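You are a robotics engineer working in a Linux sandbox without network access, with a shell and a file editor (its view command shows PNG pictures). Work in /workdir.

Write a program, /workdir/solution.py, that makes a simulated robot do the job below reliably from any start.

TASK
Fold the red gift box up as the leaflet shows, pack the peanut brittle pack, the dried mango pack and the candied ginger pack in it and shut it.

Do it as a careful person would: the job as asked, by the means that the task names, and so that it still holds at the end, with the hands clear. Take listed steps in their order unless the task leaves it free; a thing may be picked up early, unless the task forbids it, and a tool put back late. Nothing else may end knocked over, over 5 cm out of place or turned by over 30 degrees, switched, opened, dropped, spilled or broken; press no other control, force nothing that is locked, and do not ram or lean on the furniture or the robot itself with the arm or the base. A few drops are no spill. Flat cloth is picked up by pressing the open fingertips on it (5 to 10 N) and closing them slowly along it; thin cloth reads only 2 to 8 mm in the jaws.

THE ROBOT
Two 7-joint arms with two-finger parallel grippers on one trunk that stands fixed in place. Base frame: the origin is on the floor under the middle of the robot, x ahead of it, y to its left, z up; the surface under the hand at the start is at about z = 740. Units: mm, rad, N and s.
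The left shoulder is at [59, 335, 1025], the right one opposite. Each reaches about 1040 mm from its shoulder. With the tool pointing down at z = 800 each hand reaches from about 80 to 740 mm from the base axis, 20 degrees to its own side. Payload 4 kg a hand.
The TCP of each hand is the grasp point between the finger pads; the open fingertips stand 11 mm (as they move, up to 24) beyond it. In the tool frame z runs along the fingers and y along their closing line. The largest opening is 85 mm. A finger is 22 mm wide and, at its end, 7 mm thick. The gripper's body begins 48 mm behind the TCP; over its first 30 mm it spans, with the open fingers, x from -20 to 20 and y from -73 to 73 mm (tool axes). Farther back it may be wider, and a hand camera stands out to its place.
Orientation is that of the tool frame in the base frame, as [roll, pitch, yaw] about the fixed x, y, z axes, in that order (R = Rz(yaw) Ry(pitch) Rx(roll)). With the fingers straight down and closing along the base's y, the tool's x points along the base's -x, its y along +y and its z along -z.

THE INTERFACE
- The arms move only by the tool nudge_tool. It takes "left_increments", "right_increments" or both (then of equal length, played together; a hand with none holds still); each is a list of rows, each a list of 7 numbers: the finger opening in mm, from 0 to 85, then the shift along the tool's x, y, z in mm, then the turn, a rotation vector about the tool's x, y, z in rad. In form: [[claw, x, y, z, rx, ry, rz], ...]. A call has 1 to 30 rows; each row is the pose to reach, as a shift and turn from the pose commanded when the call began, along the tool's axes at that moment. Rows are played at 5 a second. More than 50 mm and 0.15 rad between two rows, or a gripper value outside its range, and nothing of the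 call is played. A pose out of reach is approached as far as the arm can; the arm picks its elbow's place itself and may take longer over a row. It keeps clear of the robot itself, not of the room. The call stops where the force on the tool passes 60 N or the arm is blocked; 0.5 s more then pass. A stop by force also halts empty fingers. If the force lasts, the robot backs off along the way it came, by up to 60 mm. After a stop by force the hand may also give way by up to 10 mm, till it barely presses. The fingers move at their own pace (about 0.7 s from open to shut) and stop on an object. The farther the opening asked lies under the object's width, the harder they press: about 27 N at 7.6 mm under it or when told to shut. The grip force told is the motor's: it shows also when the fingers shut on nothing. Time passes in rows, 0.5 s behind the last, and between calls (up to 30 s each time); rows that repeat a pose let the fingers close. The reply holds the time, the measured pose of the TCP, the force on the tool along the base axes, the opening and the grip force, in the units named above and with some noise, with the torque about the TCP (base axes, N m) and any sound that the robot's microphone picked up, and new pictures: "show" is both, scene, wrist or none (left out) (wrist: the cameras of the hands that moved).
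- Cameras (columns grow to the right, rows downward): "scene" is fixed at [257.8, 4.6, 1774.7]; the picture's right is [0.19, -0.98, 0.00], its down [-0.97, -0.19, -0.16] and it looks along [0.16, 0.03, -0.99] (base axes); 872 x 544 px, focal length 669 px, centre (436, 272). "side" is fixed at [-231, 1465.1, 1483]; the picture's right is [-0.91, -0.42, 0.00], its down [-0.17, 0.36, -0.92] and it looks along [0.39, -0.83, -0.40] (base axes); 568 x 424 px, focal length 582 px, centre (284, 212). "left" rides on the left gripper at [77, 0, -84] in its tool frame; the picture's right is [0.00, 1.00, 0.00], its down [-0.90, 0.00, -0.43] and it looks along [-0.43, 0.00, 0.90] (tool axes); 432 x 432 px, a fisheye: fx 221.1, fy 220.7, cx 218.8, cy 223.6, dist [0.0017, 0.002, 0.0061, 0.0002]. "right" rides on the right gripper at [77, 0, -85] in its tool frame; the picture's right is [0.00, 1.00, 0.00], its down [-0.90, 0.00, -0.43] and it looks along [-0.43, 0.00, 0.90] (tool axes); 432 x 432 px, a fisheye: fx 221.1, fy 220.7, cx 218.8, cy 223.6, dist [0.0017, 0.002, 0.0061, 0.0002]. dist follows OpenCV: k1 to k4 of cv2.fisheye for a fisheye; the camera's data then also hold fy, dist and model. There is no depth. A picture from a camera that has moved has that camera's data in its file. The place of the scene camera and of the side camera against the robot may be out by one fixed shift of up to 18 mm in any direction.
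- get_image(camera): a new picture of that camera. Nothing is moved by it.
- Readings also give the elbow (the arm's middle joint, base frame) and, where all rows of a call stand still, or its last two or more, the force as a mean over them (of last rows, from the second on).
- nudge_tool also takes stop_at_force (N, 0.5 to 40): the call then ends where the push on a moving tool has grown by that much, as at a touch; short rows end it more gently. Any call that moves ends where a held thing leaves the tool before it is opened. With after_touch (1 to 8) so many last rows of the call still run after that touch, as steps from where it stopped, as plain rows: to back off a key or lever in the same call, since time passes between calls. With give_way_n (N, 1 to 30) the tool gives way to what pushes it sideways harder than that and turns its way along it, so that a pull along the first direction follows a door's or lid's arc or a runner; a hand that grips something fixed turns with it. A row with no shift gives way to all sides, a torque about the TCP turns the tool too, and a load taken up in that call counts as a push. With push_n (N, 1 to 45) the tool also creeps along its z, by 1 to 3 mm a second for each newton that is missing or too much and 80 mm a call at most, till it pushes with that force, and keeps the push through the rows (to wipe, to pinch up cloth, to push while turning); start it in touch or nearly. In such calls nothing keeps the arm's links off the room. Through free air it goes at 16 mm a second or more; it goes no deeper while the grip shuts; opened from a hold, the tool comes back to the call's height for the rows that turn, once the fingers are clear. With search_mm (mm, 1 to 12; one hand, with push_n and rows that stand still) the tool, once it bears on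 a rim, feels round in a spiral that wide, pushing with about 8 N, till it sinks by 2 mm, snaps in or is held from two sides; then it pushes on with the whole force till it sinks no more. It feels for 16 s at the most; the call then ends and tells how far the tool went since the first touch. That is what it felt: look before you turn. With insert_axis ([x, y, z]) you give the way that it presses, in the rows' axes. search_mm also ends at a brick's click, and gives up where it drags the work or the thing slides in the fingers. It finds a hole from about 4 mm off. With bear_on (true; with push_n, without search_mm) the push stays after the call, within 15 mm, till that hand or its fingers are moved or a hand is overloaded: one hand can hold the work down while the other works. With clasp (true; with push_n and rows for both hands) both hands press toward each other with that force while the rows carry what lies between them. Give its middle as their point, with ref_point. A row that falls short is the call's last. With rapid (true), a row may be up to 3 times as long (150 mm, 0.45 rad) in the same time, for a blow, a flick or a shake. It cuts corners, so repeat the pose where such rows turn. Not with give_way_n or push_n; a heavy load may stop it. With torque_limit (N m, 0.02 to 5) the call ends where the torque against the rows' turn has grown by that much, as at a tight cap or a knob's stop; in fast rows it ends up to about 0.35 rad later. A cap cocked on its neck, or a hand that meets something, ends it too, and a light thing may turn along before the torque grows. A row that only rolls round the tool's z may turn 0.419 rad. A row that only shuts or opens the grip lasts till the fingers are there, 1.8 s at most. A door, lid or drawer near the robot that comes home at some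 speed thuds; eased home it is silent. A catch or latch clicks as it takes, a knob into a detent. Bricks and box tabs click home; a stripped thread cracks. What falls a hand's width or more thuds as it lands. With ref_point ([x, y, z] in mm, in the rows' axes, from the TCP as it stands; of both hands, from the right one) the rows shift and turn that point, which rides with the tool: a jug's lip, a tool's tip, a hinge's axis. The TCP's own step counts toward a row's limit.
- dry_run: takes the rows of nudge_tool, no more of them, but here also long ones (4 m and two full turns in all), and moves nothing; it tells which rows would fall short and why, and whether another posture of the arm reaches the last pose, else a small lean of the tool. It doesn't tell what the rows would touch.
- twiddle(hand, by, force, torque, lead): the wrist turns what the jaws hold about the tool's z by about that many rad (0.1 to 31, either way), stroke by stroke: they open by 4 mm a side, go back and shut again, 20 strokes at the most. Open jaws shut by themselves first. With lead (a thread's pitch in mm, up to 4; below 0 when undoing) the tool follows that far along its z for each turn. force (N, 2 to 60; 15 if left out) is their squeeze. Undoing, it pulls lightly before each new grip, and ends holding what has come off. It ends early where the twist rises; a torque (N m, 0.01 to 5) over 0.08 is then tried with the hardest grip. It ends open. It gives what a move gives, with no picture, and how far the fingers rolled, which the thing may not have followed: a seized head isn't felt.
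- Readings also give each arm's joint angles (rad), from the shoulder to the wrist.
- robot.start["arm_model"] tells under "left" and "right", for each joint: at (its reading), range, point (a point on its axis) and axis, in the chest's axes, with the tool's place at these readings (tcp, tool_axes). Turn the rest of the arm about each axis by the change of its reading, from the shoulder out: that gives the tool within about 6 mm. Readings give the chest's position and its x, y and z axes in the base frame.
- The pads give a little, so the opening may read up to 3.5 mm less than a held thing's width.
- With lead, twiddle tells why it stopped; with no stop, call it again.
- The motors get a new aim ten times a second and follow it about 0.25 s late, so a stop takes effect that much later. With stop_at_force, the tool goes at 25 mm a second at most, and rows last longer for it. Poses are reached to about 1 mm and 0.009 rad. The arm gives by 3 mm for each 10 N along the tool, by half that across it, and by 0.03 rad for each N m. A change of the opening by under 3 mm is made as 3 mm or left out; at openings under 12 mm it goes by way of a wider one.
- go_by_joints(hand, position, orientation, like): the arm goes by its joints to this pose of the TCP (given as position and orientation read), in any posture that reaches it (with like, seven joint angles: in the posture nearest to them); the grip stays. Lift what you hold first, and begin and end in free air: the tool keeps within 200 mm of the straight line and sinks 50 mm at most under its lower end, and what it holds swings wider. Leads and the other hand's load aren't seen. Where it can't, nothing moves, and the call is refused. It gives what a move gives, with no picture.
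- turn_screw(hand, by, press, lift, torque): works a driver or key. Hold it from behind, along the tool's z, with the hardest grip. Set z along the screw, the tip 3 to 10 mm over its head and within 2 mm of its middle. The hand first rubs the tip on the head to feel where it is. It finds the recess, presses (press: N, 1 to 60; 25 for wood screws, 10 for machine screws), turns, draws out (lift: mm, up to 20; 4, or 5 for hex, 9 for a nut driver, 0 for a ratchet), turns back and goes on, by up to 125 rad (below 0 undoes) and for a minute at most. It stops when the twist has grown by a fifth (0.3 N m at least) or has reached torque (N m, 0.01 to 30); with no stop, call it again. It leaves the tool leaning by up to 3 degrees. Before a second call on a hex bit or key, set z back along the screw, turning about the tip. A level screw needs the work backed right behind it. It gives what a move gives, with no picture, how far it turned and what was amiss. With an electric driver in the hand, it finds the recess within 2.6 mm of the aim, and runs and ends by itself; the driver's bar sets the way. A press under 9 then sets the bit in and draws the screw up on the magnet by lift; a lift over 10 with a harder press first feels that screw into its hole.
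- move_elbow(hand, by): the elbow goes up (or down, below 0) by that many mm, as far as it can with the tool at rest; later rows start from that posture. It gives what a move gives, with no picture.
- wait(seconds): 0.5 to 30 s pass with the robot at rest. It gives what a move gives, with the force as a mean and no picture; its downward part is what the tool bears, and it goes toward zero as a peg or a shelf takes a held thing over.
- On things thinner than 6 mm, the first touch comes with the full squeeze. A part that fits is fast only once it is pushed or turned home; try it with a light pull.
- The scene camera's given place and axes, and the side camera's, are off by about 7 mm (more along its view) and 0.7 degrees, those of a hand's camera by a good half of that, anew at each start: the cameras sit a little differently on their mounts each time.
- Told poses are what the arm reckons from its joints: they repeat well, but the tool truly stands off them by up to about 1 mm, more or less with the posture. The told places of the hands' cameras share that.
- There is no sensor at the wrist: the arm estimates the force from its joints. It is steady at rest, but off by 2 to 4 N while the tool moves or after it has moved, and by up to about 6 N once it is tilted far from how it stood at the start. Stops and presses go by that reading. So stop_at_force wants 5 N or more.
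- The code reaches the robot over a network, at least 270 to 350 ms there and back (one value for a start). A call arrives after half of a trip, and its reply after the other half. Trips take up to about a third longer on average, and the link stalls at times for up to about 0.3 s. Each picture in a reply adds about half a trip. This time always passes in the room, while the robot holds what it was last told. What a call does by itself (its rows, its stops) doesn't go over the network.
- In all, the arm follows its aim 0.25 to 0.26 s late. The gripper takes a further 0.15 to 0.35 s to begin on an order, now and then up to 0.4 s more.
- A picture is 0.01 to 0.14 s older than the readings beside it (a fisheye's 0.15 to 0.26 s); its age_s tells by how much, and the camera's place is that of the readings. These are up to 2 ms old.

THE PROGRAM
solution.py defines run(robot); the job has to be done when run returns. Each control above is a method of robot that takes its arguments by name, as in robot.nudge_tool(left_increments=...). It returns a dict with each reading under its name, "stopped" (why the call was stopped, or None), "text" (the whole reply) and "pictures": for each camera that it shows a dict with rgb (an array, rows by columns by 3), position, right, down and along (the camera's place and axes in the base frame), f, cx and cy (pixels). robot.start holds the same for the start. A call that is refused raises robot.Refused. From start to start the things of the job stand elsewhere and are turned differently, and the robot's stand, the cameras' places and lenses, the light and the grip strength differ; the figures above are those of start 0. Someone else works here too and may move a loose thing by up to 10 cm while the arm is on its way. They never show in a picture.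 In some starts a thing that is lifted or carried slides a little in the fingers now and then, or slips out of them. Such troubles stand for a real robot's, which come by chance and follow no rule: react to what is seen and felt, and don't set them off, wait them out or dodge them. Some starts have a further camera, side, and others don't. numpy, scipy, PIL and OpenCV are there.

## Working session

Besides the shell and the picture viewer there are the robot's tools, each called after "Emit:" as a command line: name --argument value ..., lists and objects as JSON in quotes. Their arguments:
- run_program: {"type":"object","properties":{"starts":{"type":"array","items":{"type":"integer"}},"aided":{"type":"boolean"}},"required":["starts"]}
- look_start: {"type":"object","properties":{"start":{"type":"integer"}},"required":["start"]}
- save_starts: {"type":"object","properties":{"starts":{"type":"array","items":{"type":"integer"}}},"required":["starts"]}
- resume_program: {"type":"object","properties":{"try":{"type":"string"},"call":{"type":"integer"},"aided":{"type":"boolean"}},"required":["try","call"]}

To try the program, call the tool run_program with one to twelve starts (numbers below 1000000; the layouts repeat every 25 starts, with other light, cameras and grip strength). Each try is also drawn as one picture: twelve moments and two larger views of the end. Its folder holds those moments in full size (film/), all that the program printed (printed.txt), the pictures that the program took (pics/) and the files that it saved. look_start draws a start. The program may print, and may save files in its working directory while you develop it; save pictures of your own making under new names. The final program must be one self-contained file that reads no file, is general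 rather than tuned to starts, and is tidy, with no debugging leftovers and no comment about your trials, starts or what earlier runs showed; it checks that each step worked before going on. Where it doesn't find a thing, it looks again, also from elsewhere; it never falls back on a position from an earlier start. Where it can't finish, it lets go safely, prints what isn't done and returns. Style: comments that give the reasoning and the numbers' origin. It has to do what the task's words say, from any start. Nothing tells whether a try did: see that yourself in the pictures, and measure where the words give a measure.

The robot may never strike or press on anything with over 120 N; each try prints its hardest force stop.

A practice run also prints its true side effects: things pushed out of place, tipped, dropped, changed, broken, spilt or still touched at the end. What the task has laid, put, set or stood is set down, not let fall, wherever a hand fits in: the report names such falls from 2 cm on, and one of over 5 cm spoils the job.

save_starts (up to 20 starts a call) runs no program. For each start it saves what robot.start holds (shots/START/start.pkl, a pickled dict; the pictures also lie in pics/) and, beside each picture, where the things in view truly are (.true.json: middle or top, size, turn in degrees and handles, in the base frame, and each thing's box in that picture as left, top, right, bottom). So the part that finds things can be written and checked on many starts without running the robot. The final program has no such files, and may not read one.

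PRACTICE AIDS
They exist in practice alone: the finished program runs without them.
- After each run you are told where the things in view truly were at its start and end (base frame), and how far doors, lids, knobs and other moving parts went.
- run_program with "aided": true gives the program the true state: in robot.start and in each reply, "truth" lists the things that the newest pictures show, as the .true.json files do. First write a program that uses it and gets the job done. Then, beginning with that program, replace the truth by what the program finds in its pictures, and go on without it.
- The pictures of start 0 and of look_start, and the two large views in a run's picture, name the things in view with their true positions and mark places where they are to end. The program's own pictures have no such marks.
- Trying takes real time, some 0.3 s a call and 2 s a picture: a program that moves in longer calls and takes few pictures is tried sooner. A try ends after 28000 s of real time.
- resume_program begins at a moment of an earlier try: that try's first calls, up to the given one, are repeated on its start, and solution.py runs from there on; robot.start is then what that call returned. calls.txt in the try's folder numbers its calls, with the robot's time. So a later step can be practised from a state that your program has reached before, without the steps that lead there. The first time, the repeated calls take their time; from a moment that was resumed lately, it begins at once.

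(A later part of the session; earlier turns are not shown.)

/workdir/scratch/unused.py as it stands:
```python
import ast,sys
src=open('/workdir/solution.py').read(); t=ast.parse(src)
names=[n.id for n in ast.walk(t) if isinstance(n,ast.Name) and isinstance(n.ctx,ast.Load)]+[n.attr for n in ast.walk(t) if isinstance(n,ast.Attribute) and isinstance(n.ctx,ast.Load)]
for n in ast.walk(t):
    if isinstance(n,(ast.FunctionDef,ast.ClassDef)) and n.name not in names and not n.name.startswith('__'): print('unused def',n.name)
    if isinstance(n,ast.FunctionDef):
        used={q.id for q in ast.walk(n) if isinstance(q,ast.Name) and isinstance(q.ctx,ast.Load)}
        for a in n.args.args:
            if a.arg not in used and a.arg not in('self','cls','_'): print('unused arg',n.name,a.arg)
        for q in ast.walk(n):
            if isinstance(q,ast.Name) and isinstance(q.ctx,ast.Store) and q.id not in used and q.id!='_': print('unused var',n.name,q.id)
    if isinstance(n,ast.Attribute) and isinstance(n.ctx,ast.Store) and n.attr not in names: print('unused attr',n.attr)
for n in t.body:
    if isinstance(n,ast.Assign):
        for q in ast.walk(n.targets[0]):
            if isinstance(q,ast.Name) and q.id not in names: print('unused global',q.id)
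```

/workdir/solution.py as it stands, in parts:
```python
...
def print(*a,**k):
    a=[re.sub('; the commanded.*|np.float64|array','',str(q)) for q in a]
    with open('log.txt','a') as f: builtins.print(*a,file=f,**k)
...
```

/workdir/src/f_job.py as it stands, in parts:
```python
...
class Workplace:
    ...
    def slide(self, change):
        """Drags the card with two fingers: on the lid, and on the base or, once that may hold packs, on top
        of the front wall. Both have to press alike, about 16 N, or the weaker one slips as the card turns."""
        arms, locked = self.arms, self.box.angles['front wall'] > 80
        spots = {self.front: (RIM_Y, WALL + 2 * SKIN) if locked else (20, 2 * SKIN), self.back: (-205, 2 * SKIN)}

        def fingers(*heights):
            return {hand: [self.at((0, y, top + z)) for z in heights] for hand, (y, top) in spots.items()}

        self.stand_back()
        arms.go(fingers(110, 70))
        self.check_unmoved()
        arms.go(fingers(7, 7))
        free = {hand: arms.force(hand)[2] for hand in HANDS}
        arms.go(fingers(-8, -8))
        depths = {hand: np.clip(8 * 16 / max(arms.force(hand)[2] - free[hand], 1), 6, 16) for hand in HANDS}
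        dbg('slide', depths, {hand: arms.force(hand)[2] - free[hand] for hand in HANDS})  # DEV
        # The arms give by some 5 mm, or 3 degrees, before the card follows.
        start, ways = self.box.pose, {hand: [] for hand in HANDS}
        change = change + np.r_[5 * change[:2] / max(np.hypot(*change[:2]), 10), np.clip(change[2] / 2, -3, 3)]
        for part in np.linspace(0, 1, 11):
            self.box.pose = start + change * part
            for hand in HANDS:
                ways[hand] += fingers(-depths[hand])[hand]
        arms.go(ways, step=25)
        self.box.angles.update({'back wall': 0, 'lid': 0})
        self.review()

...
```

```bash
cd /workdir; cat src/c_vision.py src/d_packs.py
```

```text
# ---------------------------------------------------------------------------- seeing
class View:
    """A hand camera's picture, sorted into red card and green table."""

    def __init__(self, picture, mount):
        self.picture, self.mount = picture, mount      # mount: the camera's error, shared by its views
        self.rgb = picture['rgb'].astype(np.float32)
        # The cameras darken the darks; with 60 added, colour ratios are about the same in light and shade.
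        r, g, b = np.moveaxis(cv2.GaussianBlur(self.rgb, (0, 0), 0.7) + 60, 2, 0)
        warm, blue = np.log(r / g), np.log(b / g)
        # The card has warm 0.45 to 0.85 and blue -0.2 to 0; the limits on blue shut out pink and orange things.
        self.red = (warm > 0.35) & (blue > -0.27) & (blue < 0.03)
        self.green = (warm < -0.06) & (blue < -0.03)
        if self.green.any():      # under a colour cast grey things pass too, but most of it is table
            self.green &= np.hypot(warm - np.median(warm[self.green]), blue - np.median(blue[self.green])) < 0.08
        # The card's cut edges are brown.
        self.card = (cv2.dilate(self.red.astype(np.uint8), np.ones((13, 13))) > 0) & (warm > 0.05) & (blue < 0.03)
        # Whatever else is bright, and white to orange, may be a pack.
        self.wrapper = cv2.medianBlur(((warm > -0.04) & (r > 160) & ~self.red).astype(np.uint8), 5)
        self.edge = self.rays(self.edge_pixels(r - g))
        self.inside, self.outside = (self.rays(self.samples(mask)) for mask in (self.red, self.green))

    def edge_pixels(self, signal):
        """Where card meets table: halfway between the two colours as they are close by."""
        middle, both = 0, True
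        for mask in (self.card, self.green):
            core = cv2.erode(mask.astype(np.float32), np.ones((3, 3)))
            weight = cv2.blur(core, (9, 9))
            middle = middle + cv2.blur(signal * core, (9, 9)) / np.maximum(weight, 1e-3) / 2
            both = both & (weight > 0.1)
        level = np.where(both, signal - middle, np.nan)
        found = []
        for step, a, b in (((1, 0), level[:, :-1], level[:, 1:]), ((0, 1), level[:-1], level[1:])):
            v, u = np.nonzero(a * b < 0)
            found.append(np.c_[u, v] + np.outer(a[v, u] / (a[v, u] - b[v, u]), step))
        found = np.concatenate(found)
        return found[::len(found) // 400 + 1]

    @staticmethod
    def samples(mask, step=12):
        v, u = np.nonzero(cv2.erode(mask.astype(np.uint8), np.ones((7, 7)))[::step, ::step])
        return np.c_[u, v] * float(step)

    def distort(self, angle):
        return angle * np.polyval([*self.picture['dist'][::-1], 1], angle ** 2)

    def rays(self, pixels):
        p = self.picture
        xy = (pixels - [p['cx'], p['cy']]) / [p['f'], p['fy']]
        radius, table = np.linalg.norm(xy, axis=1) + 1e-9, np.linspace(0, 1.6, 400)
        angle = np.interp(radius, self.distort(table), table)
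        return np.c_[xy * (np.sin(angle) / radius)[:, None], np.cos(angle)]

    def to_camera(self, points):
        p = self.picture
        told = (points - p['position']) @ np.array([p['right'], p['down'], p['along']]).T
        return (told - self.mount[:3]) @ turn(self.mount[3:], 1)

    def pixels(self, points):
        p, c = self.picture, self.to_camera(points)
        radius = np.hypot(c[..., 0], c[..., 1]) + 1e-9
        scale = self.distort(np.arctan2(radius, c[..., 2])) / radius
        return c[..., :2] * scale[..., None] * [p['f'], p['fy']] + [p['cx'], p['cy']]

    def sample(self, image, points):
        """What image (as large as the picture) holds at a grid of points in the room."""
        return cv2.remap(image.astype(np.float32), self.pixels(points).astype(np.float32), None, cv2.INTER_LINEAR)

    def off_outline(self, faces, rays):
        """How many pixels each ray passes outside (+) or inside (-) the outline of these faces."""
        corners = self.to_camera(faces)
        normals = np.cross(corners, np.roll(corners, -1, axis=1))
        normals /= np.linalg.norm(normals, axis=2, keepdims=True) + 1e-9
        normals *= -np.sign((normals[:, :1] * corners.mean(1, keepdims=True)).sum(2, keepdims=True))
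        return (normals @ rays.T).max(1).min(0) * self.picture['f']

    def misfit(self, faces):
        """Edges must lie on the outline, red inside it and green outside."""
        off = self.off_outline(faces, np.concatenate([self.edge, self.inside, self.outside]))
        edge, red, green = np.split(off, np.cumsum([len(self.edge), len(self.inside)]))
        return np.r_[edge, np.maximum(red, 0), np.minimum(green, 0)]


class Box:
    """Where the box stands and how far each crease is bent."""

    def __init__(self, x, y, yaw, mirror=1, angles=None):
        # The blank is symmetric, so one with its lid to the left is taken as the mirror image.
        self.pose, self.mirror = np.array([x, y, yaw], float), mirror
        self.angles = dict(angles or dict.fromkeys(CREASES, 0.0))

    def copy(self):
        return Box(*self.pose, self.mirror, self.angles)

    @property
    def axes(self):
        return turn(UP, self.pose[2]) * [1, self.mirror, 1]

    def to_room(self, points):
        return np.asarray(points, float) @ self.axes.T + [*self.pose[:2], TABLE]

    def from_room(self, points):
        return (np.asarray(points, float) - [*self.pose[:2], TABLE]) @ self.axes

    def misfit(self, views):
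        faces = self.to_room(folded(self.angles))
        return np.concatenate([view.misfit(faces) for view in views])

    def cost(self, views):
        """Mean misfit, of which a wholly wrong sample gives 1."""
        return np.minimum(self.misfit(views) ** 2 / 9, 1).mean()

    def fitted(self, views, creases=(), mounts=(), scales=(8, 2, 0.7)):
        """A copy moved to match the views. The named creases and the given camera mounts are fitted too."""
        box = self.copy()
        first = np.concatenate([self.pose, [self.angles[c] for c in creases], np.zeros(6 * len(mounts))])
        # How far each value may be off beforehand; it only matters for what the views leave open.
        spread = np.concatenate([[5, 5, 3], [8] * len(creases), [1.5, 1.5, 1.5, 0.15, 0.15, 0.15] * len(mounts)])

        def residuals(change, scale):
            values = first + change * spread
            box.pose = values[:3]
            box.angles.update(zip(creases, values[3:]))
            for mount, error in zip(mounts, values[3 + len(creases):].reshape(-1, 6)):
                mount[:] = error
            off = box.misfit(views)
            # Cauchy weights: stray red (the leaflet's drawings) and stray edges count for little.
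            return np.r_[np.sign(off) * scale * np.sqrt(np.log1p((off / scale) ** 2)), change - 1]

        first, change = first - spread, np.ones(len(first))      # counting from 1 gives the solver a scale
        for scale in scales:
            change = least_squares(residuals, change, args=(scale,), method='lm', ftol=1e-3, diff_step=1e-3).x
        residuals(change, 1)
        return box


def on_plane(view, rays, height):
    """Where rays meet a level plane; those that point upward are left out."""
    origin = view.to_camera(np.zeros(3))
    axes = view.to_camera(np.eye(3)) - origin
    eye, directions = -axes @ origin, rays @ axes.T
    directions = directions[directions[:, 2] < -0.2]
    return eye + directions * ((height - eye[2]) / directions[:, 2:])


def search_box(views, guesses):
    """The best fit to be had from these guesses, each laid over the red that the views show."""
    seen = np.concatenate([on_plane(view, view.edge, TABLE) for view in views])
    if len(seen) < 50:
        return None
    tries = []
    for guess in guesses:
        box = guess.copy()
        box.pose[:2] += seen[:, :2].mean(0) - box.to_room(folded(box.angles)).mean((0, 1))[:2]
        tries.append(box.fitted(views, scales=(20, 5)))
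    return min(tries, key=lambda box: box.cost(views)).fitted(views)


def grid(xs, ys, z):
    return np.stack([*np.meshgrid(xs, ys, indexing='ij'), np.full((len(xs), len(ys)), z)], -1)


class TableMap:
    """How far each spot of the table is from its edges and from the things that stand on it."""
    CELL, XS, YS = 3, np.arange(100, 900, 3), np.arange(-700, 900, 3)

    def __init__(self, views, blank):
        cells = grid(self.XS, self.YS, TABLE)
        green = np.any([view.sample(view.green, cells) > 0.5 for view in views], axis=0).astype(np.uint8)
        under = np.zeros_like(green)
        for face in blank.to_room(folded(blank.angles)):
            cv2.fillConvexPoly(under, self.index(face)[:, ::-1].copy(), 1)
        under = cv2.dilate(under, np.ones((5, 5)))
        _, parts = cv2.connectedComponents(cv2.morphologyEx(green | under, cv2.MORPH_OPEN, np.ones((5, 5))))
        free = parts == parts[tuple(self.index(blank.pose))]
        # The blank may overhang the near edge, so that edge is continued straight from where it shows.
        first = free.argmax(0)
        shows = free.any(0) & (under[first, np.arange(len(first))] == 0)
        line = least_squares(lambda p: np.polyval(p, self.YS[shows]) - self.XS[first[shows]],
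                             [0, np.median(self.XS[first[shows]])], loss='cauchy', f_scale=3).x
        self.yaw = -np.degrees(np.arctan(line[0]))
        free &= cells[..., 0] > np.polyval(line, cells[..., 1]) - self.CELL / 2
        free = cv2.morphologyEx(free.astype(np.uint8), cv2.MORPH_CLOSE, np.ones((3, 3)))
        self.left_end = np.median([self.YS[np.nonzero(row)[0][-1]] for row in free if row.any()])
        inward, outward = (cv2.distanceTransform(m, cv2.DIST_L2, 5) for m in (free, 1 - free))
        self.room = (inward - outward) * self.CELL

    def index(self, points):
        cell = np.round((points[..., :2] - [self.XS[0], self.YS[0]]) / self.CELL).astype(np.int32)
        return np.clip(cell, 0, [len(self.XS) - 1, len(self.YS) - 1]).astype(np.int32)

    def clearance(self, points):
        cell = self.index(points)
        return self.room[cell[..., 0], cell[..., 1]]


def within(values, half):
    """1 inside +-half and 0 outside, with an edge about as soft as the pictures' edges."""
    return np.clip((half - np.abs(values)) / 2.5 + 0.5, 0, 1)


class Pack:
    """A pack, known by its white label. top: the middle of its top face; axes: length, width, up."""
    LENGTH, WIDTH, HEIGHT = 105, 42, 20       # all three packs measure the same
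    FACE = grid(np.arange(-58, 58.1, 2), np.arange(-26, 26.1, 1), 0)

    def __init__(self, top, yaw, tilt=(0, 0)):
        self.top, self.yaw, self.tilt = np.array(top, float), yaw, np.array(tilt, float)
        self.score = self.paleness = 0

    @property
    def axes(self):
        return turn(UP, self.yaw) @ turn([*self.tilt, 0], 1)

    @classmethod
    def outline(cls, points, eye):
        """Which points of the top's plane show the pack, its sides included, to an eye in the pack's frame."""
        hits = [points + (points - eye) * depth / eye[2] for depth in np.linspace(0, cls.HEIGHT, 5)]
        return np.max([within(hit[..., 0], cls.LENGTH / 2) * within(hit[..., 1], cls.WIDTH / 2) for hit in hits], axis=0)

    @classmethod
    def parts(cls, points, eye=np.array([0, 0, 1e6])):
        """The wrapper, the label (55 long) and its two red stripes."""
        label = within(points[..., 0], 27.5) * within(points[..., 1], cls.WIDTH / 2)
        return cls.outline(points, eye), label, label * within(np.abs(points[..., 1]) - 17.3, 1.6)

    def image(self, view):
        return view.rgb

    def explain(self, view):
        """The colours of the ground and of each part that match the view best, and what they leave over."""
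        axes = self.axes
        seen = view.sample(self.image(view), self.FACE @ axes.T + self.top).reshape(self.FACE[..., 0].size, -1)
        parts = [part.ravel() for part in self.parts(self.FACE, (view.picture['position'] - self.top) @ axes)]
        parts = np.array([np.ones(len(seen)), *parts]).T
        steps = np.linalg.lstsq(parts, seen, rcond=None)[0]
        grain = 6 * np.sqrt(seen.size)                # so that a plain area counts as unexplained
        left_over = np.r_[(seen - parts @ steps).ravel(), grain]
        return steps.cumsum(0), left_over / np.hypot(np.linalg.norm(seen - seen.mean(0)), grain)

    def misfit(self, views):
        return np.concatenate([self.explain(view)[1] for view in views])

    def looks_right(self, views):
        ground, wrapper, label, stripes = np.log(np.maximum(self.explain(views[-1])[0], 0) + 8)
        self.paleness = wrapper[1] - label[1]
        white = np.ptp(label) < 0.45 and label[0] > label[1] - 0.11 and label[2] > ground[2] + 0.15
        yellow = wrapper[0] - wrapper[2] > label[0] - label[2] and wrapper[0] > label[0] - 0.6
        return white and yellow and stripes[0] - stripes[1] > label[0] - label[1] + 0.04 and stripes[0] > label[0] - 0.6

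    def fitted(self, views):
        """A copy that matches the views best. Its score is the correlation, or 0 if the colours are wrong."""
        def moved(change):
            change = change - 10                      # counting from 10 gives the solver a scale
            return type(self)(self.top + change[:3], self.yaw + change[3], self.tilt + change[4:])

        def residuals(change):
            # Most packs lie flat, so a tilt has to be borne out by the pictures.
            return np.r_[moved(change).misfit(views), 0.015 * moved(change).tilt]

        pack = moved(least_squares(residuals, np.full(6, 10.0), diff_step=0.04, ftol=1e-3, max_nfev=25).x)
        if pack.looks_right(views):
            pack.score = np.sqrt(max(1 - (pack.misfit(views) ** 2).sum() / len(views), 0))
        return pack

    def refitted(self, views):
        """A stripe can be matched to the wrong edge, which spoils the height. So the fit is begun anew along
        the last view's line of sight: on the table, on the board (8 thick) and on another pack."""
        sight = self.top - views[-1].picture['position']
        guesses = [type(self)(self.top + sight * (TABLE + self.HEIGHT + rise - self.top[2]) / sight[2], self.yaw)
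                   for rise in (2, 8, 25)]
        return max((guess.fitted(views) for guess in [self, *guesses]), key=lambda pack: pack.score)


class UpsideDown(Pack):
    """A pack that has slipped and fallen so that it shows no label. It is known by its outline."""
    FACE = grid(np.arange(-64, 64.1, 2), np.arange(-40, 40.1, 2), 0)

    @classmethod
    def parts(cls, points, eye):
        return [cls.outline(points, eye)]

    def image(self, view):
        return cv2.blur(view.wrapper * np.float32(255), (3, 3))

    def looks_right(self, views):
        return all(self.explain(view)[0][1] > 180 for view in views)


class OnEdge(UpsideDown):
    """A pack that has fallen on one of its long sides. So it still fits under the lid."""
    WIDTH, HEIGHT = 20, 42


def find_packs(views):
    """All packs that the last view shows; the other views serve to tell how high they lie."""
    view, cell = views[-1], 2.0
    below = on_plane(view, np.array([[0, -0.2, 0.98]]), TABLE)[0]
    span = min(1.3 * (view.picture['position'][2] - TABLE), 360)
    cells = grid(*(np.arange(c - span, c + span, cell) for c in below[:2]), TABLE + 26)
    plan = view.sample(view.rgb[..., 2], cells)       # the labels stand out most in blue
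    patch = grid(*[np.arange(-56, 57, cell)] * 2, 0)
    yaws, scores = np.arange(-90, 90, 7.5), []
    for yaw in yaws:
        points = patch @ turn(UP, yaw)
        mask = ((np.abs(points[..., 0]) < 50) & (np.abs(points[..., 1]) < 28)).astype(np.float32)
        wanted = np.tensordot([0.45, 0.55, -0.45], Pack.parts(points), 1).astype(np.float32)
        wanted = mask * (wanted - wanted[mask > 0].mean())
        mean, square, product = (cv2.filter2D(image, -1, kernel / mask.sum()) for image, kernel in
                                 ((plan, mask), (plan ** 2, mask), (plan, wanted / wanted[mask > 0].std())))
        scores.append(product / np.sqrt(np.maximum(square - mean ** 2, 0) + 100))     # 100: ignore plain areas
    best, which, packs = np.max(scores, axis=0), np.argmax(scores, axis=0), []
    for _ in range(8):
        at = np.unravel_index(best.argmax(), best.shape)
        if best[at] < 0.45:
            break
        best[np.linalg.norm(cells - cells[at], axis=2) < 30] = 0
        # Along the line of sight the pack may lie on the table, on the board or on another pack.
        sight, yaw = cells[at] - view.picture['position'], yaws[which[at]]
        guesses = [Pack(cells[at] + sight * rise / sight[2] + turn(UP, yaw) @ [shift, 0, 0], yaw)
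                   for rise in range(-6, 37, 6) for shift in (-20, 0, 20)]
        pack = min(guesses, key=lambda guess: (guess.misfit(views) ** 2).sum()).fitted(views)
        if pack.score > 0.45:
            pack = pack.refitted(views)
        if pack.score > 0.6 and 10 < pack.top[2] - TABLE < 90:
            packs.append(pack)
    kept = []
    for pack in sorted(packs, key=lambda pack: -pack.score):
        if not any((np.abs((pack.top - other.top) @ other.axes) < [70, 32, 16]).all() for other in kept):
            kept.append(pack)                         # two packs cannot take up the same room
    return kept


def find_tumbled(views, allowed, known):
    """A pack without a label, in a list of one or none. allowed(points): where it may be; known: the other packs."""
    below = on_plane(views[-1], np.array([[0, -0.2, 0.98]]), TABLE)[0]
    cells = grid(*(np.arange(c - 250, c + 250, 2.0) for c in below[:2]), TABLE + 15)
    for pack in known:                                # wiped out, or they would pass for a part of its outline
        block = np.array([grid([-55, 0, 55], [-23, 23], z) for z in (0, -Pack.HEIGHT)]).reshape(-1, 3) @ pack.axes.T + pack.top
        for view in views:
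            cv2.fillConvexPoly(view.wrapper, cv2.convexHull(view.pixels(block).round().astype(np.int32)), 0)
    plan = np.min([view.sample(view.wrapper, cells) for view in views], axis=0) * allowed(cells)
    # Opening by 14 mm takes away the card's cut edges.
    count, parts = cv2.connectedComponents(cv2.morphologyEx((plan > 0.5).astype(np.uint8), cv2.MORPH_OPEN, np.ones((7, 7))))
    fits = []
    for part in range(1, count):
        points = cells[parts == part][:, :2]
        if 250 < len(points) < 2000:                  # at 4 mm2 a cell, its faces cover 525 and 1100
            length = np.linalg.svd(points - points.mean(0), full_matrices=False)[2][0]
            fits += [kind([*points.mean(0), TABLE + kind.HEIGHT + 2], np.degrees(np.arctan2(*length[::-1]))).fitted(views)
                     for kind in (OnEdge, UpsideDown)]
    fits = [fit for fit in fits if fit.score > 0.6 and -8 < fit.top[2] - fit.HEIGHT - TABLE < 32]
    return sorted(fits, key=lambda fit: -fit.score)[:1]


def find_board(*views):
    """The middle of the packs as they lie together on their board, or None. Look-alikes stand alone."""
    packs = find_packs(views)
    groups = [[other for other in packs if np.linalg.norm(other.top - pack.top) < 175
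               and abs(wrap(other.yaw - pack.yaw, 180)) < 25] for pack in packs]
    group = max(groups, key=lambda group: sum(pack.score for pack in group), default=[])
    return np.mean([pack.top for pack in group], axis=0) if len(group) > 1 else None
```

```bash
cd /workdir; PYTHONPATH=scratch python3 - <<'E'
from sub import *
import inspect
print(inspect.getsource(sub))
E
sed -i 's|        arms.go(fingers(-8, -8))$|        arms.go(fingers(-8, -8), step=5)              # 25 mm/s, so that the fingers touch down softly|' src/f_job.py; grep -n "fingers(-8" src/f_job.py; python3 scratch/mock.py 2 | tail -15; scratch/build.sh final; awk 'length>130' solution.py; python3 scratch/unused.py; diff dev/final_057.py solution.py
```

```text
def sub(f,a,b):
    f='/workdir/'+f; s=open(f).read(); assert s.count(a)==1,(f,a[:70],s.count(a)); open(f,'w').write(s.replace(a,b))

173:        arms.go(fingers(-8, -8), step=5)              # 25 mm/s, so that the fingers touch down softly
box [337.1 224.1   3.8] -1 board [ 363.9 -155.9  769.2] e None slack -104
 slide [337.1 224.1   3.8] [ 48.   30.  -19.2] slack -104
end c72 t144 elbow (0, 'wait') end 785.0

t 143.79999999999995 {}
1446 solution.py
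unused def run
782c782
<         arms.go(fingers(-8, -8))
---
>         arms.go(fingers(-8, -8), step=5)              # 25 mm/s, so that the fingers touch down softly
1092,1093c1092,1094
<     def lies_well(self, pack):
<         """Whether a pack lies flat and square in the box, clear of where the flap comes down."""
---
>     def lies_well(self, pack, inside):
>         """Whether a pack lies flat and square in the box, clear of where the flap comes down. One that touches
>         its neighbour can seem 15 too high; but with both others seen beside it, it cannot be lying on one."""
1094a1096
>         beside = sum(abs(self.box.from_room(other.top)[0] - x) > Pack.WIDTH - 6 for other in inside)
1096c1098
<         return z < pack.HEIGHT + 12 and askew < 10 and abs(x) < 70 and y < self.ROW + 12
---
>         return z < pack.HEIGHT + (20 if beside == 2 else 12) and askew < 10 and abs(x) < 70 and y < self.ROW + 12
1112,1113c1114,1115
<         placed = sorted(self.box.from_room(pack.top)[0] for pack in inside if self.lies_well(pack))
<         loose, searched = [(pack, views) for pack in inside if not self.lies_well(pack)], []
---
>         placed = sorted(self.box.from_room(pack.top)[0] for pack in inside if self.lies_well(pack, inside))
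>         loose, searched = [(pack, views) for pack in inside if not self.lies_well(pack, inside)], []
```

```bash
cd /workdir; cp solution.py dev/final_059.py; rm -rf dev/src_059; cp -r src dev/src_059
```

```text
(no output)
```

Emit:
run_program --starts '[202,204,205,208,213,215,216,217,218,219]'

```text
start 202: the program ran to its end; ended at 832 s after 390 calls; force stops 0; side effects: none; picture: runs/059_start202/film.png
truly, at the start (base frame, mm): red gift box middle [337.0, 224.0, 741.0], turned 4.0 degrees; peanut brittle pack middle [291.0, -127.0, 758.0], turned -113.0 degrees; red gift box inside top [337.0, 226.0, 743.0], turned 4.0 degrees; dried mango pack middle [363.0, -157.0, 758.0], turned -113.0 degrees; candied ginger pack middle [435.0, -187.0, 758.0], turned -113.0 degrees; gift box leaflet middle [674.0, 181.0, 873.0], turned -109.0 degrees; red gift box right side middle [453.0, 232.0, 741.0], turned to 0.0 degrees (shut 90.0, open 0.0); red gift box right front ear middle [459.0, 132.0, 741.0], turned to -0.0 degrees (shut 90.0, open 0.0); red gift box right back ear middle [446.0, 329.0, 741.0], turned to 0.0 degrees (shut 90.0, open 0.0); red gift box front wall middle [344.0, 126.0, 741.0], turned to -0.0 degrees (shut 90.0, open 0.0); red gift box back wall middle [331.0, 322.0, 741.0], turned to -0.0 degrees (shut 90.0, open 0.0); sweets board middle [363.0, -157.0, 744.0], turned -113.0 degrees; red gift box wall top middle [346.0, 99.0, 741.0], turned to -0.0 degrees (shut 90.0, open 0.0); yellow t-shirt middle [691.0, -267.0, 772.0], its own corners (two of the hem, then the upper outer ends) [[589.0, -294.0, 742.0], [678.0, -308.0, 741.0], [764.0, -339.0, 743.0], [653.0, -173.0, 741.0]], the middle of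 its top edge [787.0, -233.0, 749.0], 23% lying open; red gift box right lid wing middle [429.0, 425.0, 741.0], turned to 0.0 degrees (shut 90.0, open 0.0); red gift box inner wall middle [347.0, 72.0, 741.0], turned to 0.0 degrees (shut 90.0, open 0.0)
truly, at the end (base frame, mm): red gift box middle [388.0, 253.0, 741.0], turned -12.0 degrees; peanut brittle pack middle [438.0, 249.0, 753.0], turned -102.0 degrees; red gift box inside top [388.0, 254.0, 743.0], turned -12.0 degrees; dried mango pack middle [397.0, 257.0, 753.0], turned -102.0 degrees; candied ginger pack middle [336.0, 269.0, 753.0], turned -102.0 degrees; red gift box wall top middle [373.0, 183.0, 789.0], turned to 91.0 degrees (shut 90.0, open 0.0); red gift box left front ear middle [312.0, 197.0, 766.0], turned to 89.6 degrees (shut 90.0, open 0.0); red gift box lid flap middle [375.0, 191.0, 774.0], turned to 88.3 degrees (shut 90.0, open 0.0); red gift box front wall middle [372.0, 180.0, 766.0], turned to 89.4 degrees (shut 90.0, open 0.0); red gift box inner wall middle [374.0, 187.0, 766.0], turned to 88.1 degrees (shut 90.0, open 0.0); red gift box left back ear middle [339.0, 336.0, 766.0], turned to 89.4 degrees (shut 90.0, open 0.0); red gift box back wall middle [404.0, 326.0, 766.0], turned to 87.2 degrees (shut 90.0, open 0.0); red gift box right front ear middle [434.0, 170.0, 766.0], turned to 89.6 degrees (shut 90.0, open 0.0); red gift box lid middle [389.0, 260.0, 791.0], turned to 91.1 degrees (shut 90.0, open 0.0); red gift box left lid wing middle [304.0, 275.0, 773.0], turned to 91.6 degrees (shut 90.0, open 0.0); red gift box left side middle [298.0, 272.0, 766.0], turned to 89.5 degrees (shut 90.0, open 0.0)
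truly, parts that move: red gift box right side turns from 90 (shut) to 0 (open) degrees: 0 at the start, 0 to 160.1 on the way, 89.4 at the end; red gift box right front ear turns from 90 (shut) to 0 (open) degrees: -0 at the start, -76.1 to 149.4 on the way, 89.6 at the end; red gift box right back ear turns from 90 (shut) to 0 (open) degrees: 0 at the start, -76 to 147.7 on the way, 89.4 at the end; red gift box front wall turns from 90 (shut) to 0 (open) degrees: -0 at the start, -0.1 to 90.7 on the way, 89.4 at the end; red gift box back wall turns from 90 (shut) to 0 (open) degrees: -0 at the start, -1.3 to 90.5 on the way, 87.2 at the end; red gift box wall top turns from 90 (shut) to 0 (open) degrees: -0 at the start, -1.5 to 95 on the way, 91 at the end; red gift box right lid wing turns from 90 (shut) to 0 (open) degrees: 0 at the start, 0 to 164.8 on the way, 94.3 at the end; red gift box inner wall turns from 90 (shut) to 0 (open) degrees: 0 at the start, 0 to 137.4 on the way, 88.1 at the end

start 204: the program ran to its end; ended at 838 s after 408 calls; force stops 0; side effects: none; picture: runs/059_start204/film.png
truly, at the start (base frame, mm): red gift box middle [354.0, 330.0, 741.0], turned 1.0 degrees; peanut brittle pack middle [269.0, -214.0, 758.0], turned -50.0 degrees; red gift box inside top [354.0, 332.0, 743.0], turned 1.0 degrees; dried mango pack middle [329.0, -164.0, 758.0], turned -50.0 degrees; candied ginger pack middle [388.0, -113.0, 758.0], turned -50.0 degrees; red gift box right side middle [470.0, 332.0, 741.0], turned to 0.0 degrees (shut 90.0, open 0.0); red gift box right back ear middle [468.0, 430.0, 741.0], turned to 0.0 degrees (shut 90.0, open 0.0); red gift box right front ear middle [471.0, 232.0,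 741.0], turned to -0.0 degrees (shut 90.0, open 0.0); red gift box right lid wing middle [456.0, 526.0, 741.0], turned to 0.0 degrees (shut 90.0, open 0.0); red gift box back wall middle [352.0, 428.0, 741.0], turned to -0.0 degrees (shut 90.0, open 0.0); red gift box front wall middle [355.0, 232.0, 741.0], turned to -0.0 degrees (shut 90.0, open 0.0); sweets board middle [329.0, -164.0, 744.0], turned -50.0 degrees; gift box leaflet middle [661.0, 122.0, 873.0], turned -107.0 degrees; red gift box lid middle [351.0, 521.0, 741.0], turned to -0.0 degrees (shut 90.0, open 0.0); red gift box wall top middle [356.0, 204.0, 741.0], turned to -0.0 degrees (shut 90.0, open 0.0); red gift box inner wall middle [356.0, 177.0, 741.0], turned to 0.0 degrees (shut 90.0, open 0.0)
truly, at the end (base frame, mm): red gift box middle [392.0, 224.0, 741.0], turned -14.0 degrees; peanut brittle pack middle [443.0, 212.0, 753.0], turned -105.0 degrees; red gift box inside top [392.0, 226.0, 743.0], turned -14.0 degrees; dried mango pack middle [403.0, 227.0, 753.0], turned -105.0 degrees; candied ginger pack middle [341.0, 244.0, 753.0], turned -104.0 degrees; red gift box wall top middle [375.0, 155.0, 790.0], turned to 84.1 degrees (shut 90.0, open 0.0); red gift box left front ear middle [314.0, 170.0, 766.0], turned to 89.6 degrees (shut 90.0, open 0.0); red gift box front wall middle [374.0, 152.0, 766.0], turned to 89.4 degrees (shut 90.0, open 0.0); red gift box lid flap middle [377.0, 163.0, 770.0], turned to 87.1 degrees (shut 90.0, open 0.0); red gift box inner wall middle [376.0, 159.0, 767.0], turned to 95.0 degrees (shut 90.0, open 0.0); red gift box left back ear middle [347.0, 309.0, 766.0], turned to 89.4 degrees (shut 90.0, open 0.0); red gift box back wall middle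 [410.0, 297.0, 766.0], turned to 87.4 degrees (shut 90.0, open 0.0); red gift box right front ear middle [435.0, 140.0, 766.0], turned to 89.6 degrees (shut 90.0, open 0.0); red gift box lid middle [394.0, 231.0, 790.0], turned to 92.5 degrees (shut 90.0, open 0.0); red gift box left lid wing middle [310.0, 249.0, 771.0], turned to 94.0 degrees (shut 90.0, open 0.0); red gift box left side middle [303.0, 246.0, 766.0], turned to 89.6 degrees (shut 90.0, open 0.0)
truly, parts that move: red gift box right side turns from 90 (shut) to 0 (open) degrees: 0 at the start, 0 to 159.7 on the way, 89.6 at the end; red gift box right back ear turns from 90 (shut) to 0 (open) degrees: 0 at the start, -74.9 to 148.5 on the way, 89.4 at the end; red gift box right front ear turns from 90 (shut) to 0 (open) degrees: -0 at the start, -75 to 150 on the way, 89.6 at the end; red gift box right lid wing turns from 90 (shut) to 0 (open) degrees: 0 at the start, 0 to 166.5 on the way, 94.9 at the end; red gift box back wall turns from 90 (shut) to 0 (open) degrees: -0 at the start, -0.4 to 90.5 on the way, 87.4 at the end; red gift box front wall turns from 90 (shut) to 0 (open) degrees: -0 at the start, -0.1 to 90.6 on the way, 89.4 at the end; red gift box lid turns from 90 (shut) to 0 (open) degrees: -0 at the start, -2.9 to 92.5 on the way, 92.5 at the end; red gift box wall top turns from 90 (shut) to 0 (open) degrees: -0 at the start, -0.7 to 84.3 on the way, 84.1 at the end

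start 205: the program ran to its end; ended at 810 s after 400 calls; force stops 0; side effects: none; picture: runs/059_start205/film.png
truly, at the start (base frame, mm): red gift box middle [461.0, 304.0, 741.0], turned 179.0 degrees; peanut brittle pack middle [481.0, -107.0, 758.0], turned -159.0 degrees; red gift box inside top [461.0, 303.0, 743.0], turned 179.0 degrees; dried mango pack middle [508.0, -180.0, 758.0], turned -159.0 degrees; candied ginger pack middle [536.0, -253.0, 758.0], turned -159.0 degrees; red gift box back wall middle [459.0, 206.0, 741.0], turned to -0.0 degrees (shut 90.0, open 0.0); sweets board middle [508.0, -180.0, 744.0], turned -159.0 degrees; red gift box left back ear middle [575.0, 205.0, 741.0], turned to 0.0 degrees (shut 90.0, open 0.0); red gift box left side middle [576.0, 303.0, 741.0], turned to 0.0 degrees (shut 90.0, open 0.0); red gift box lid middle [458.0, 113.0, 741.0], turned to -0.0 degrees (shut 90.0, open 0.0); gift box leaflet middle [749.0, 218.0, 873.0], turned -79.0 degrees; red gift box right back ear middle [344.0, 208.0, 741.0], turned to 0.0 degrees (shut 90.0, open 0.0); red gift box left lid wing middle [563.0, 109.0, 741.0], turned to 0.0 degrees (shut 90.0, open 0.0); red gift box lid flap middle [456.0, 25.0, 741.0], turned to 0.0 degrees (shut 90.0, open 0.0); red gift box right side middle [345.0, 306.0, 741.0], turned to 0.0 degrees (shut 90.0, open 0.0); red gift box front wall middle [462.0, 403.0, 741.0], turned to -0.0 degrees (shut 90.0, open 0.0)
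truly, at the end (base frame, mm): red gift box middle [430.0, 274.0, 741.0], turned -179.0 degrees; peanut brittle pack middle [483.0, 266.0, 753.0], turned -89.0 degrees; red gift box inside top [430.0, 273.0, 743.0], turned -179.0 degrees; dried mango pack middle [441.0, 271.0, 753.0], turned -89.0 degrees; candied ginger pack middle [375.0, 264.0, 753.0], turned -88.0 degrees; red gift box wall top middle [428.0, 345.0, 790.0], turned to 81.5 degrees (shut 90.0, open 0.0); red gift box right front ear middle [366.0, 344.0, 766.0], turned to 89.6 degrees (shut 90.0, open 0.0); red gift box front wall middle [428.0, 349.0, 766.0], turned to 89.5 degrees (shut 90.0, open 0.0); red gift box lid flap middle [428.0, 337.0, 771.0], turned to 87.2 degrees (shut 90.0, open 0.0); red gift box inner wall middle [428.0, 342.0, 767.0], turned to 97.6 degrees (shut 90.0, open 0.0); red gift box right back ear middle [367.0, 202.0, 766.0], turned to 89.4 degrees (shut 90.0, open 0.0); red gift box back wall middle [432.0, 199.0, 766.0], turned to 87.3 degrees (shut 90.0, open 0.0); red gift box left front ear middle [491.0, 347.0, 766.0], turned to 89.6 degrees (shut 90.0, open 0.0); red gift box lid middle [430.0, 267.0, 790.0], turned to 92.4 degrees (shut 90.0, open 0.0); red gift box right lid wing middle [344.0, 268.0, 772.0], turned to 93.1 degrees (shut 90.0, open 0.0); red gift box right side middle [338.0, 272.0, 766.0], turned to 89.5 degrees (shut 90.0, open 0.0)
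truly, parts that move: red gift box back wall turns from 90 (shut) to 0 (open) degrees: -0 at the start, -0.8 to 90.5 on the way, 87.3 at the end; red gift box left back ear turns from 90 (shut) to 0 (open) degrees: 0 at the start, -75.5 to 147.2 on the way, 89.4 at the end; red gift box left side turns from 90 (shut) to 0 (open) degrees: 0 at the start, 0 to 159.9 on the way, 88.7 at the end; red gift box lid turns from 90 (shut) to 0 (open) degrees: -0 at the start, -3 to 92.4 on the way, 92.4 at the end; red gift box right back ear turns from 90 (shut) to 0 (open) degrees: 0 at the start, -74.4 to 147.5 on the way, 89.4 at the end; red gift box left lid wing turns from 90 (shut) to 0 (open) degrees: 0 at the start, 0 to 164.4 on the way, 93.8 at the end; red gift box lid flap turns from 90 (shut) to 0 (open) degrees: 0 at the start, -5.1 to 131.2 on the way, 87.2 at the end; red gift box right side turns from 90 (shut) to 0 (open) degrees: 0 at the start, 0 to 159.6 on the way, 89.5 at the end

start 208: the program ran to its end; ended at 918 s after 451 calls; force stops 0; side effects: none; picture: runs/059_start208/film.png
truly, at the start (base frame, mm): red gift box middle [399.0, 265.0, 741.0], turned 162.0 degrees; peanut brittle pack middle [421.0, -294.0, 758.0], turned 17.0 degrees; red gift box inside top [398.0, 263.0, 743.0], turned 162.0 degrees; dried mango pack middle [398.0, -219.0, 758.0], turned 17.0 degrees; candied ginger pack middle [376.0, -144.0, 758.0], turned 17.0 degrees; red gift box left front ear middle [539.0, 325.0, 741.0], turned to -0.0 degrees (shut 90.0, open 0.0); red gift box left side middle [509.0, 230.0, 741.0], turned to 0.0 degrees (shut 90.0, open 0.0); gift box leaflet middle [679.0, 132.0, 873.0], turned -95.0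 degrees; red gift box front wall middle [428.0, 359.0, 741.0], turned to -0.0 degrees (shut 90.0, open 0.0); red gift box wall top middle [437.0, 385.0, 741.0], turned to -0.0 degrees (shut 90.0, open 0.0); red gift box inner wall middle [445.0, 410.0, 741.0], turned to 0.0 degrees (shut 90.0, open 0.0); red gift box left back ear middle [479.0, 137.0, 741.0], turned to 0.0 degrees (shut 90.0, open 0.0); red gift box back wall middle [369.0, 171.0, 741.0], turned to -0.0 degrees (shut 90.0, open 0.0); sweets board middle [398.0, -219.0, 744.0], turned 17.0 degrees; red gift box right front ear middle [319.0, 395.0, 741.0], turned to -0.0 degrees (shut 90.0, open 0.0); red gift box right side middle [288.0, 300.0, 741.0], turned to 0.0 degrees (shut 90.0, open 0.0)
truly, at the end (base frame, mm): red gift box middle [387.0, 233.0, 741.0], turned 168.0 degrees; peanut brittle pack middle [435.0, 214.0, 753.0], turned 78.0 degrees; red gift box inside top [387.0, 231.0, 743.0], turned 168.0 degrees; dried mango pack middle [394.0, 227.0, 753.0], turned 78.0 degrees; candied ginger pack middle [332.0, 238.0, 753.0], turned 78.0 degrees; red gift box wall top middle [402.0, 303.0, 790.0], turned to 88.4 degrees (shut 90.0, open 0.0); red gift box right front ear middle [341.0, 315.0, 766.0], turned to 89.6 degrees (shut 90.0, open 0.0); red gift box front wall middle [403.0, 306.0, 766.0], turned to 89.4 degrees (shut 90.0, open 0.0); red gift box inner wall middle [401.0, 299.0, 766.0], turned to 90.7 degrees (shut 90.0, open 0.0); red gift box lid flap middle [400.0, 295.0, 763.0], turned to 86.0 degrees (shut 90.0, open 0.0); red gift box right back ear middle [309.0, 177.0, 766.0], turned to 89.5 degrees (shut 90.0, open 0.0); red gift box back wall middle [372.0, 160.0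, 766.0], turned to 88.8 degrees (shut 90.0, open 0.0); red gift box left front ear middle [463.0, 290.0, 766.0], turned to 89.6 degrees (shut 90.0, open 0.0); red gift box lid middle [386.0, 227.0, 786.0], turned to 93.9 degrees (shut 90.0, open 0.0); red gift box right side middle [298.0, 252.0, 766.0], turned to 89.6 degrees (shut 90.0, open 0.0); red gift box right lid wing middle [303.0, 247.0, 768.0], turned to 95.5 degrees (shut 90.0, open 0.0)
truly, parts that move: red gift box left front ear turns from 90 (shut) to 0 (open) degrees: -0 at the start, -76 to 149.2 on the way, 89.6 at the end; red gift box left side turns from 90 (shut) to 0 (open) degrees: 0 at the start, 0 to 160 on the way, 89.1 at the end; red gift box front wall turns from 90 (shut) to 0 (open) degrees: -0 at the start, -0.1 to 90.7 on the way, 89.4 at the end; red gift box wall top turns from 90 (shut) to 0 (open) degrees: -0 at the start, -0 to 89.3 on the way, 88.4 at the end; red gift box inner wall turns from 90 (shut) to 0 (open) degrees: 0 at the start, 0 to 134.2 on the way, 90.7 at the end; red gift box left back ear turns from 90 (shut) to 0 (open) degrees: 0 at the start, -75.9 to 147.7 on the way, 89.5 at the end; red gift box back wall turns from 90 (shut) to 0 (open) degrees: -0 at the start, -1.8 to 90.5 on the way, 88.8 at the end; red gift box right front ear turns from 90 (shut) to 0 (open) degrees: -0 at the start, -74.8 to 149.5 on the way, 89.6 at the end

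start 213: the program ran to its end; ended at 887 s after 448 calls; force stops 0; side effects: none; picture: runs/059_start213/film.png
truly, at the start (base frame, mm): red gift box middle [432.0, 92.0, 741.0], turned 8.0 degrees; peanut brittle pack middle [531.0, -330.0, 758.0], turned -162.0 degrees; red gift box inside top [431.0, 94.0, 743.0], turned 8.0 degrees; dried mango pack middle [555.0, -404.0, 758.0], turned -162.0 degrees; candied ginger pack middle [578.0, -479.0, 758.0], turned -162.0 degrees; red gift box left front ear middle [331.0, -23.0, 741.0], turned to -0.0 degrees (shut 90.0, open 0.0); red gift box left side middle [317.0, 76.0, 741.0], turned to 0.0 degrees (shut 90.0, open 0.0); red gift box front wall middle [446.0, -5.0, 741.0], turned to -0.0 degrees (shut 90.0, open 0.0); red gift box wall top middle [449.0, -32.0, 741.0], turned to -0.0 degrees (shut 90.0, open 0.0); sweets board middle [555.0, -404.0, 744.0], turned -162.0 degrees; red gift box inner wall middle [453.0, -59.0, 741.0], turned to 0.0 degrees (shut 90.0, open 0.0); red gift box left back ear middle [304.0, 173.0, 741.0], turned to 0.0 degrees (shut 90.0, open 0.0); red gift box back wall middle [418.0, 189.0, 741.0], turned to -0.0 degrees (shut 90.0, open 0.0); red gift box right front ear middle [560.0, 9.0, 741.0], turned to -0.0 degrees (shut 90.0, open 0.0); red gift box right side middle [546.0, 108.0, 741.0], turned to 0.0 degrees (shut 90.0, open 0.0); red gift box right back ear middle [532.0, 205.0, 741.0], turned to 0.0 degrees (shut 90.0, open 0.0)
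truly, at the end (base frame, mm): red gift box middle [465.0, 81.0, 741.0], turned -9.0 degrees; peanut brittle pack middle [517.0, 84.0, 753.0], turned -97.0 degrees; red gift box inside top [466.0, 83.0, 743.0], turned -9.0 degrees; dried mango pack middle [474.0, 86.0, 753.0], turned -97.0 degrees; candied ginger pack middle [410.0, 98.0, 753.0], turned -99.0 degrees; red gift box wall top middle [454.0, 11.0, 790.0], turned to 89.1 degrees (shut 90.0, open 0.0); red gift box left front ear middle [393.0, 21.0, 766.0], turned to 89.6 degrees (shut 90.0, open 0.0); red gift box front wall middle [454.0, 8.0, 766.0], turned to 89.4 degrees (shut 90.0, open 0.0); red gift box lid flap middle [456.0, 19.0, 771.0], turned to 87.4 degrees (shut 90.0, open 0.0); red gift box inner wall middle [455.0, 15.0, 766.0], turned to 90.0 degrees (shut 90.0, open 0.0); red gift box left back ear middle [412.0, 161.0, 766.0], turned to 89.4 degrees (shut 90.0, open 0.0); red gift box back wall middle [477.0, 155.0, 766.0], turned to 87.3 degrees (shut 90.0, open 0.0); red gift box right front ear middle [516.0, 1.0, 766.0], turned to 89.6 degrees (shut 90.0, open 0.0); red gift box lid middle [466.0, 88.0, 790.0], turned to 92.1 degrees (shut 90.0, open 0.0); red gift box left lid wing middle [381.0, 98.0, 772.0], turned to 93.2 degrees (shut 90.0, open 0.0); red gift box left side middle [375.0, 95.0, 766.0], turned to 89.5 degrees (shut 90.0, open 0.0)
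truly, parts that move: red gift box left front ear turns from 90 (shut) to 0 (open) degrees: -0 at the start, -76.2 to 149.7 on the way, 89.6 at the end; red gift box left side turns from 90 (shut) to 0 (open) degrees: 0 at the start, 0 to 160.1 on the way, 89.5 at the end; red gift box front wall turns from 90 (shut) to 0 (open) degrees: -0 at the start, -0.1 to 90.6 on the way, 89.4 at the end; red gift box wall top turns from 90 (shut) to 0 (open) degrees: -0 at the start, -0.9 to 91.2 on the way, 89.1 at the end; red gift box inner wall turns from 90 (shut) to 0 (open) degrees: 0 at the start, 0 to 124.6 on the way, 90 at the end; red gift box left back ear turns from 90 (shut) to 0 (open) degrees: 0 at the start, -76.1 to 148.1 on the way, 89.4 at the end; red gift box back wall turns from 90 (shut) to 0 (open) degrees: -0 at the start, -0.8 to 90.5 on the way, 87.3 at the end; red gift box right front ear turns from 90 (shut) to 0 (open) degrees: -0 at the start, -74 to 149.1 on the way, 89.6 at the end
packing: stopped in row 4 (right hand): the held thing left the tool; the commanded pose is now the measured one
packing: stopped in row 4 (right hand): the held thing left the tool; the commanded pose is now the measured one
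packing: stopped in row 6 (right hand): the held thing left the tool; the commanded pose is now the measured one

start 215: the program ran to its end; ended at 640 s after 323 calls; force stops 0; side effects: none; picture: runs/059_start215/film.png
truly, at the start (base frame, mm): red gift box middle [481.0, 146.0, 741.0], turned -168.0 degrees; peanut brittle pack middle [420.0, -390.0, 758.0], turned -39.0 degrees; red gift box inside top [482.0, 144.0, 743.0], turned -168.0 degrees; dried mango pack middle [469.0, -330.0, 758.0], turned -39.0 degrees; candied ginger pack middle [518.0, -269.0, 758.0], turned -39.0 degrees; sweets board middle [469.0, -330.0, 744.0], turned -39.0 degrees; red gift box right side middle [368.0, 123.0, 741.0], turned to 0.0 degrees (shut 90.0, open 0.0); yellow t-shirt middle [741.0, -417.0, 772.0], its own corners (two of the hem, then the upper outer ends) [[639.0, -444.0, 742.0], [728.0, -458.0, 741.0], [814.0, -489.0, 743.0], [703.0, -323.0, 741.0]], the middle of its top edge [837.0, -383.0, 749.0], 23% lying open; red gift box back wall middle [501.0, 50.0, 741.0], turned to -0.0 degrees (shut 90.0, open 0.0); red gift box right back ear middle [388.0, 27.0, 741.0], turned to 0.0 degrees (shut 90.0, open 0.0); red gift box front wall middle [462.0, 242.0, 741.0], turned to -0.0 degrees (shut 90.0, open 0.0); red gift box lid flap middle [537.0, -128.0, 741.0], turned to 0.0 degrees (shut 90.0, open 0.0); red gift box right front ear middle [348.0, 221.0, 741.0], turned to -0.0 degrees (shut 90.0, open 0.0); red gift box wall top middle [456.0, 269.0, 741.0], turned to -0.0 degrees (shut 90.0, open 0.0); red gift box left side middle [595.0, 169.0, 741.0], turned to 0.0 degrees (shut 90.0, open 0.0); red gift box inner wall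 middle [451.0, 295.0, 741.0], turned to 0.0 degrees (shut 90.0, open 0.0)
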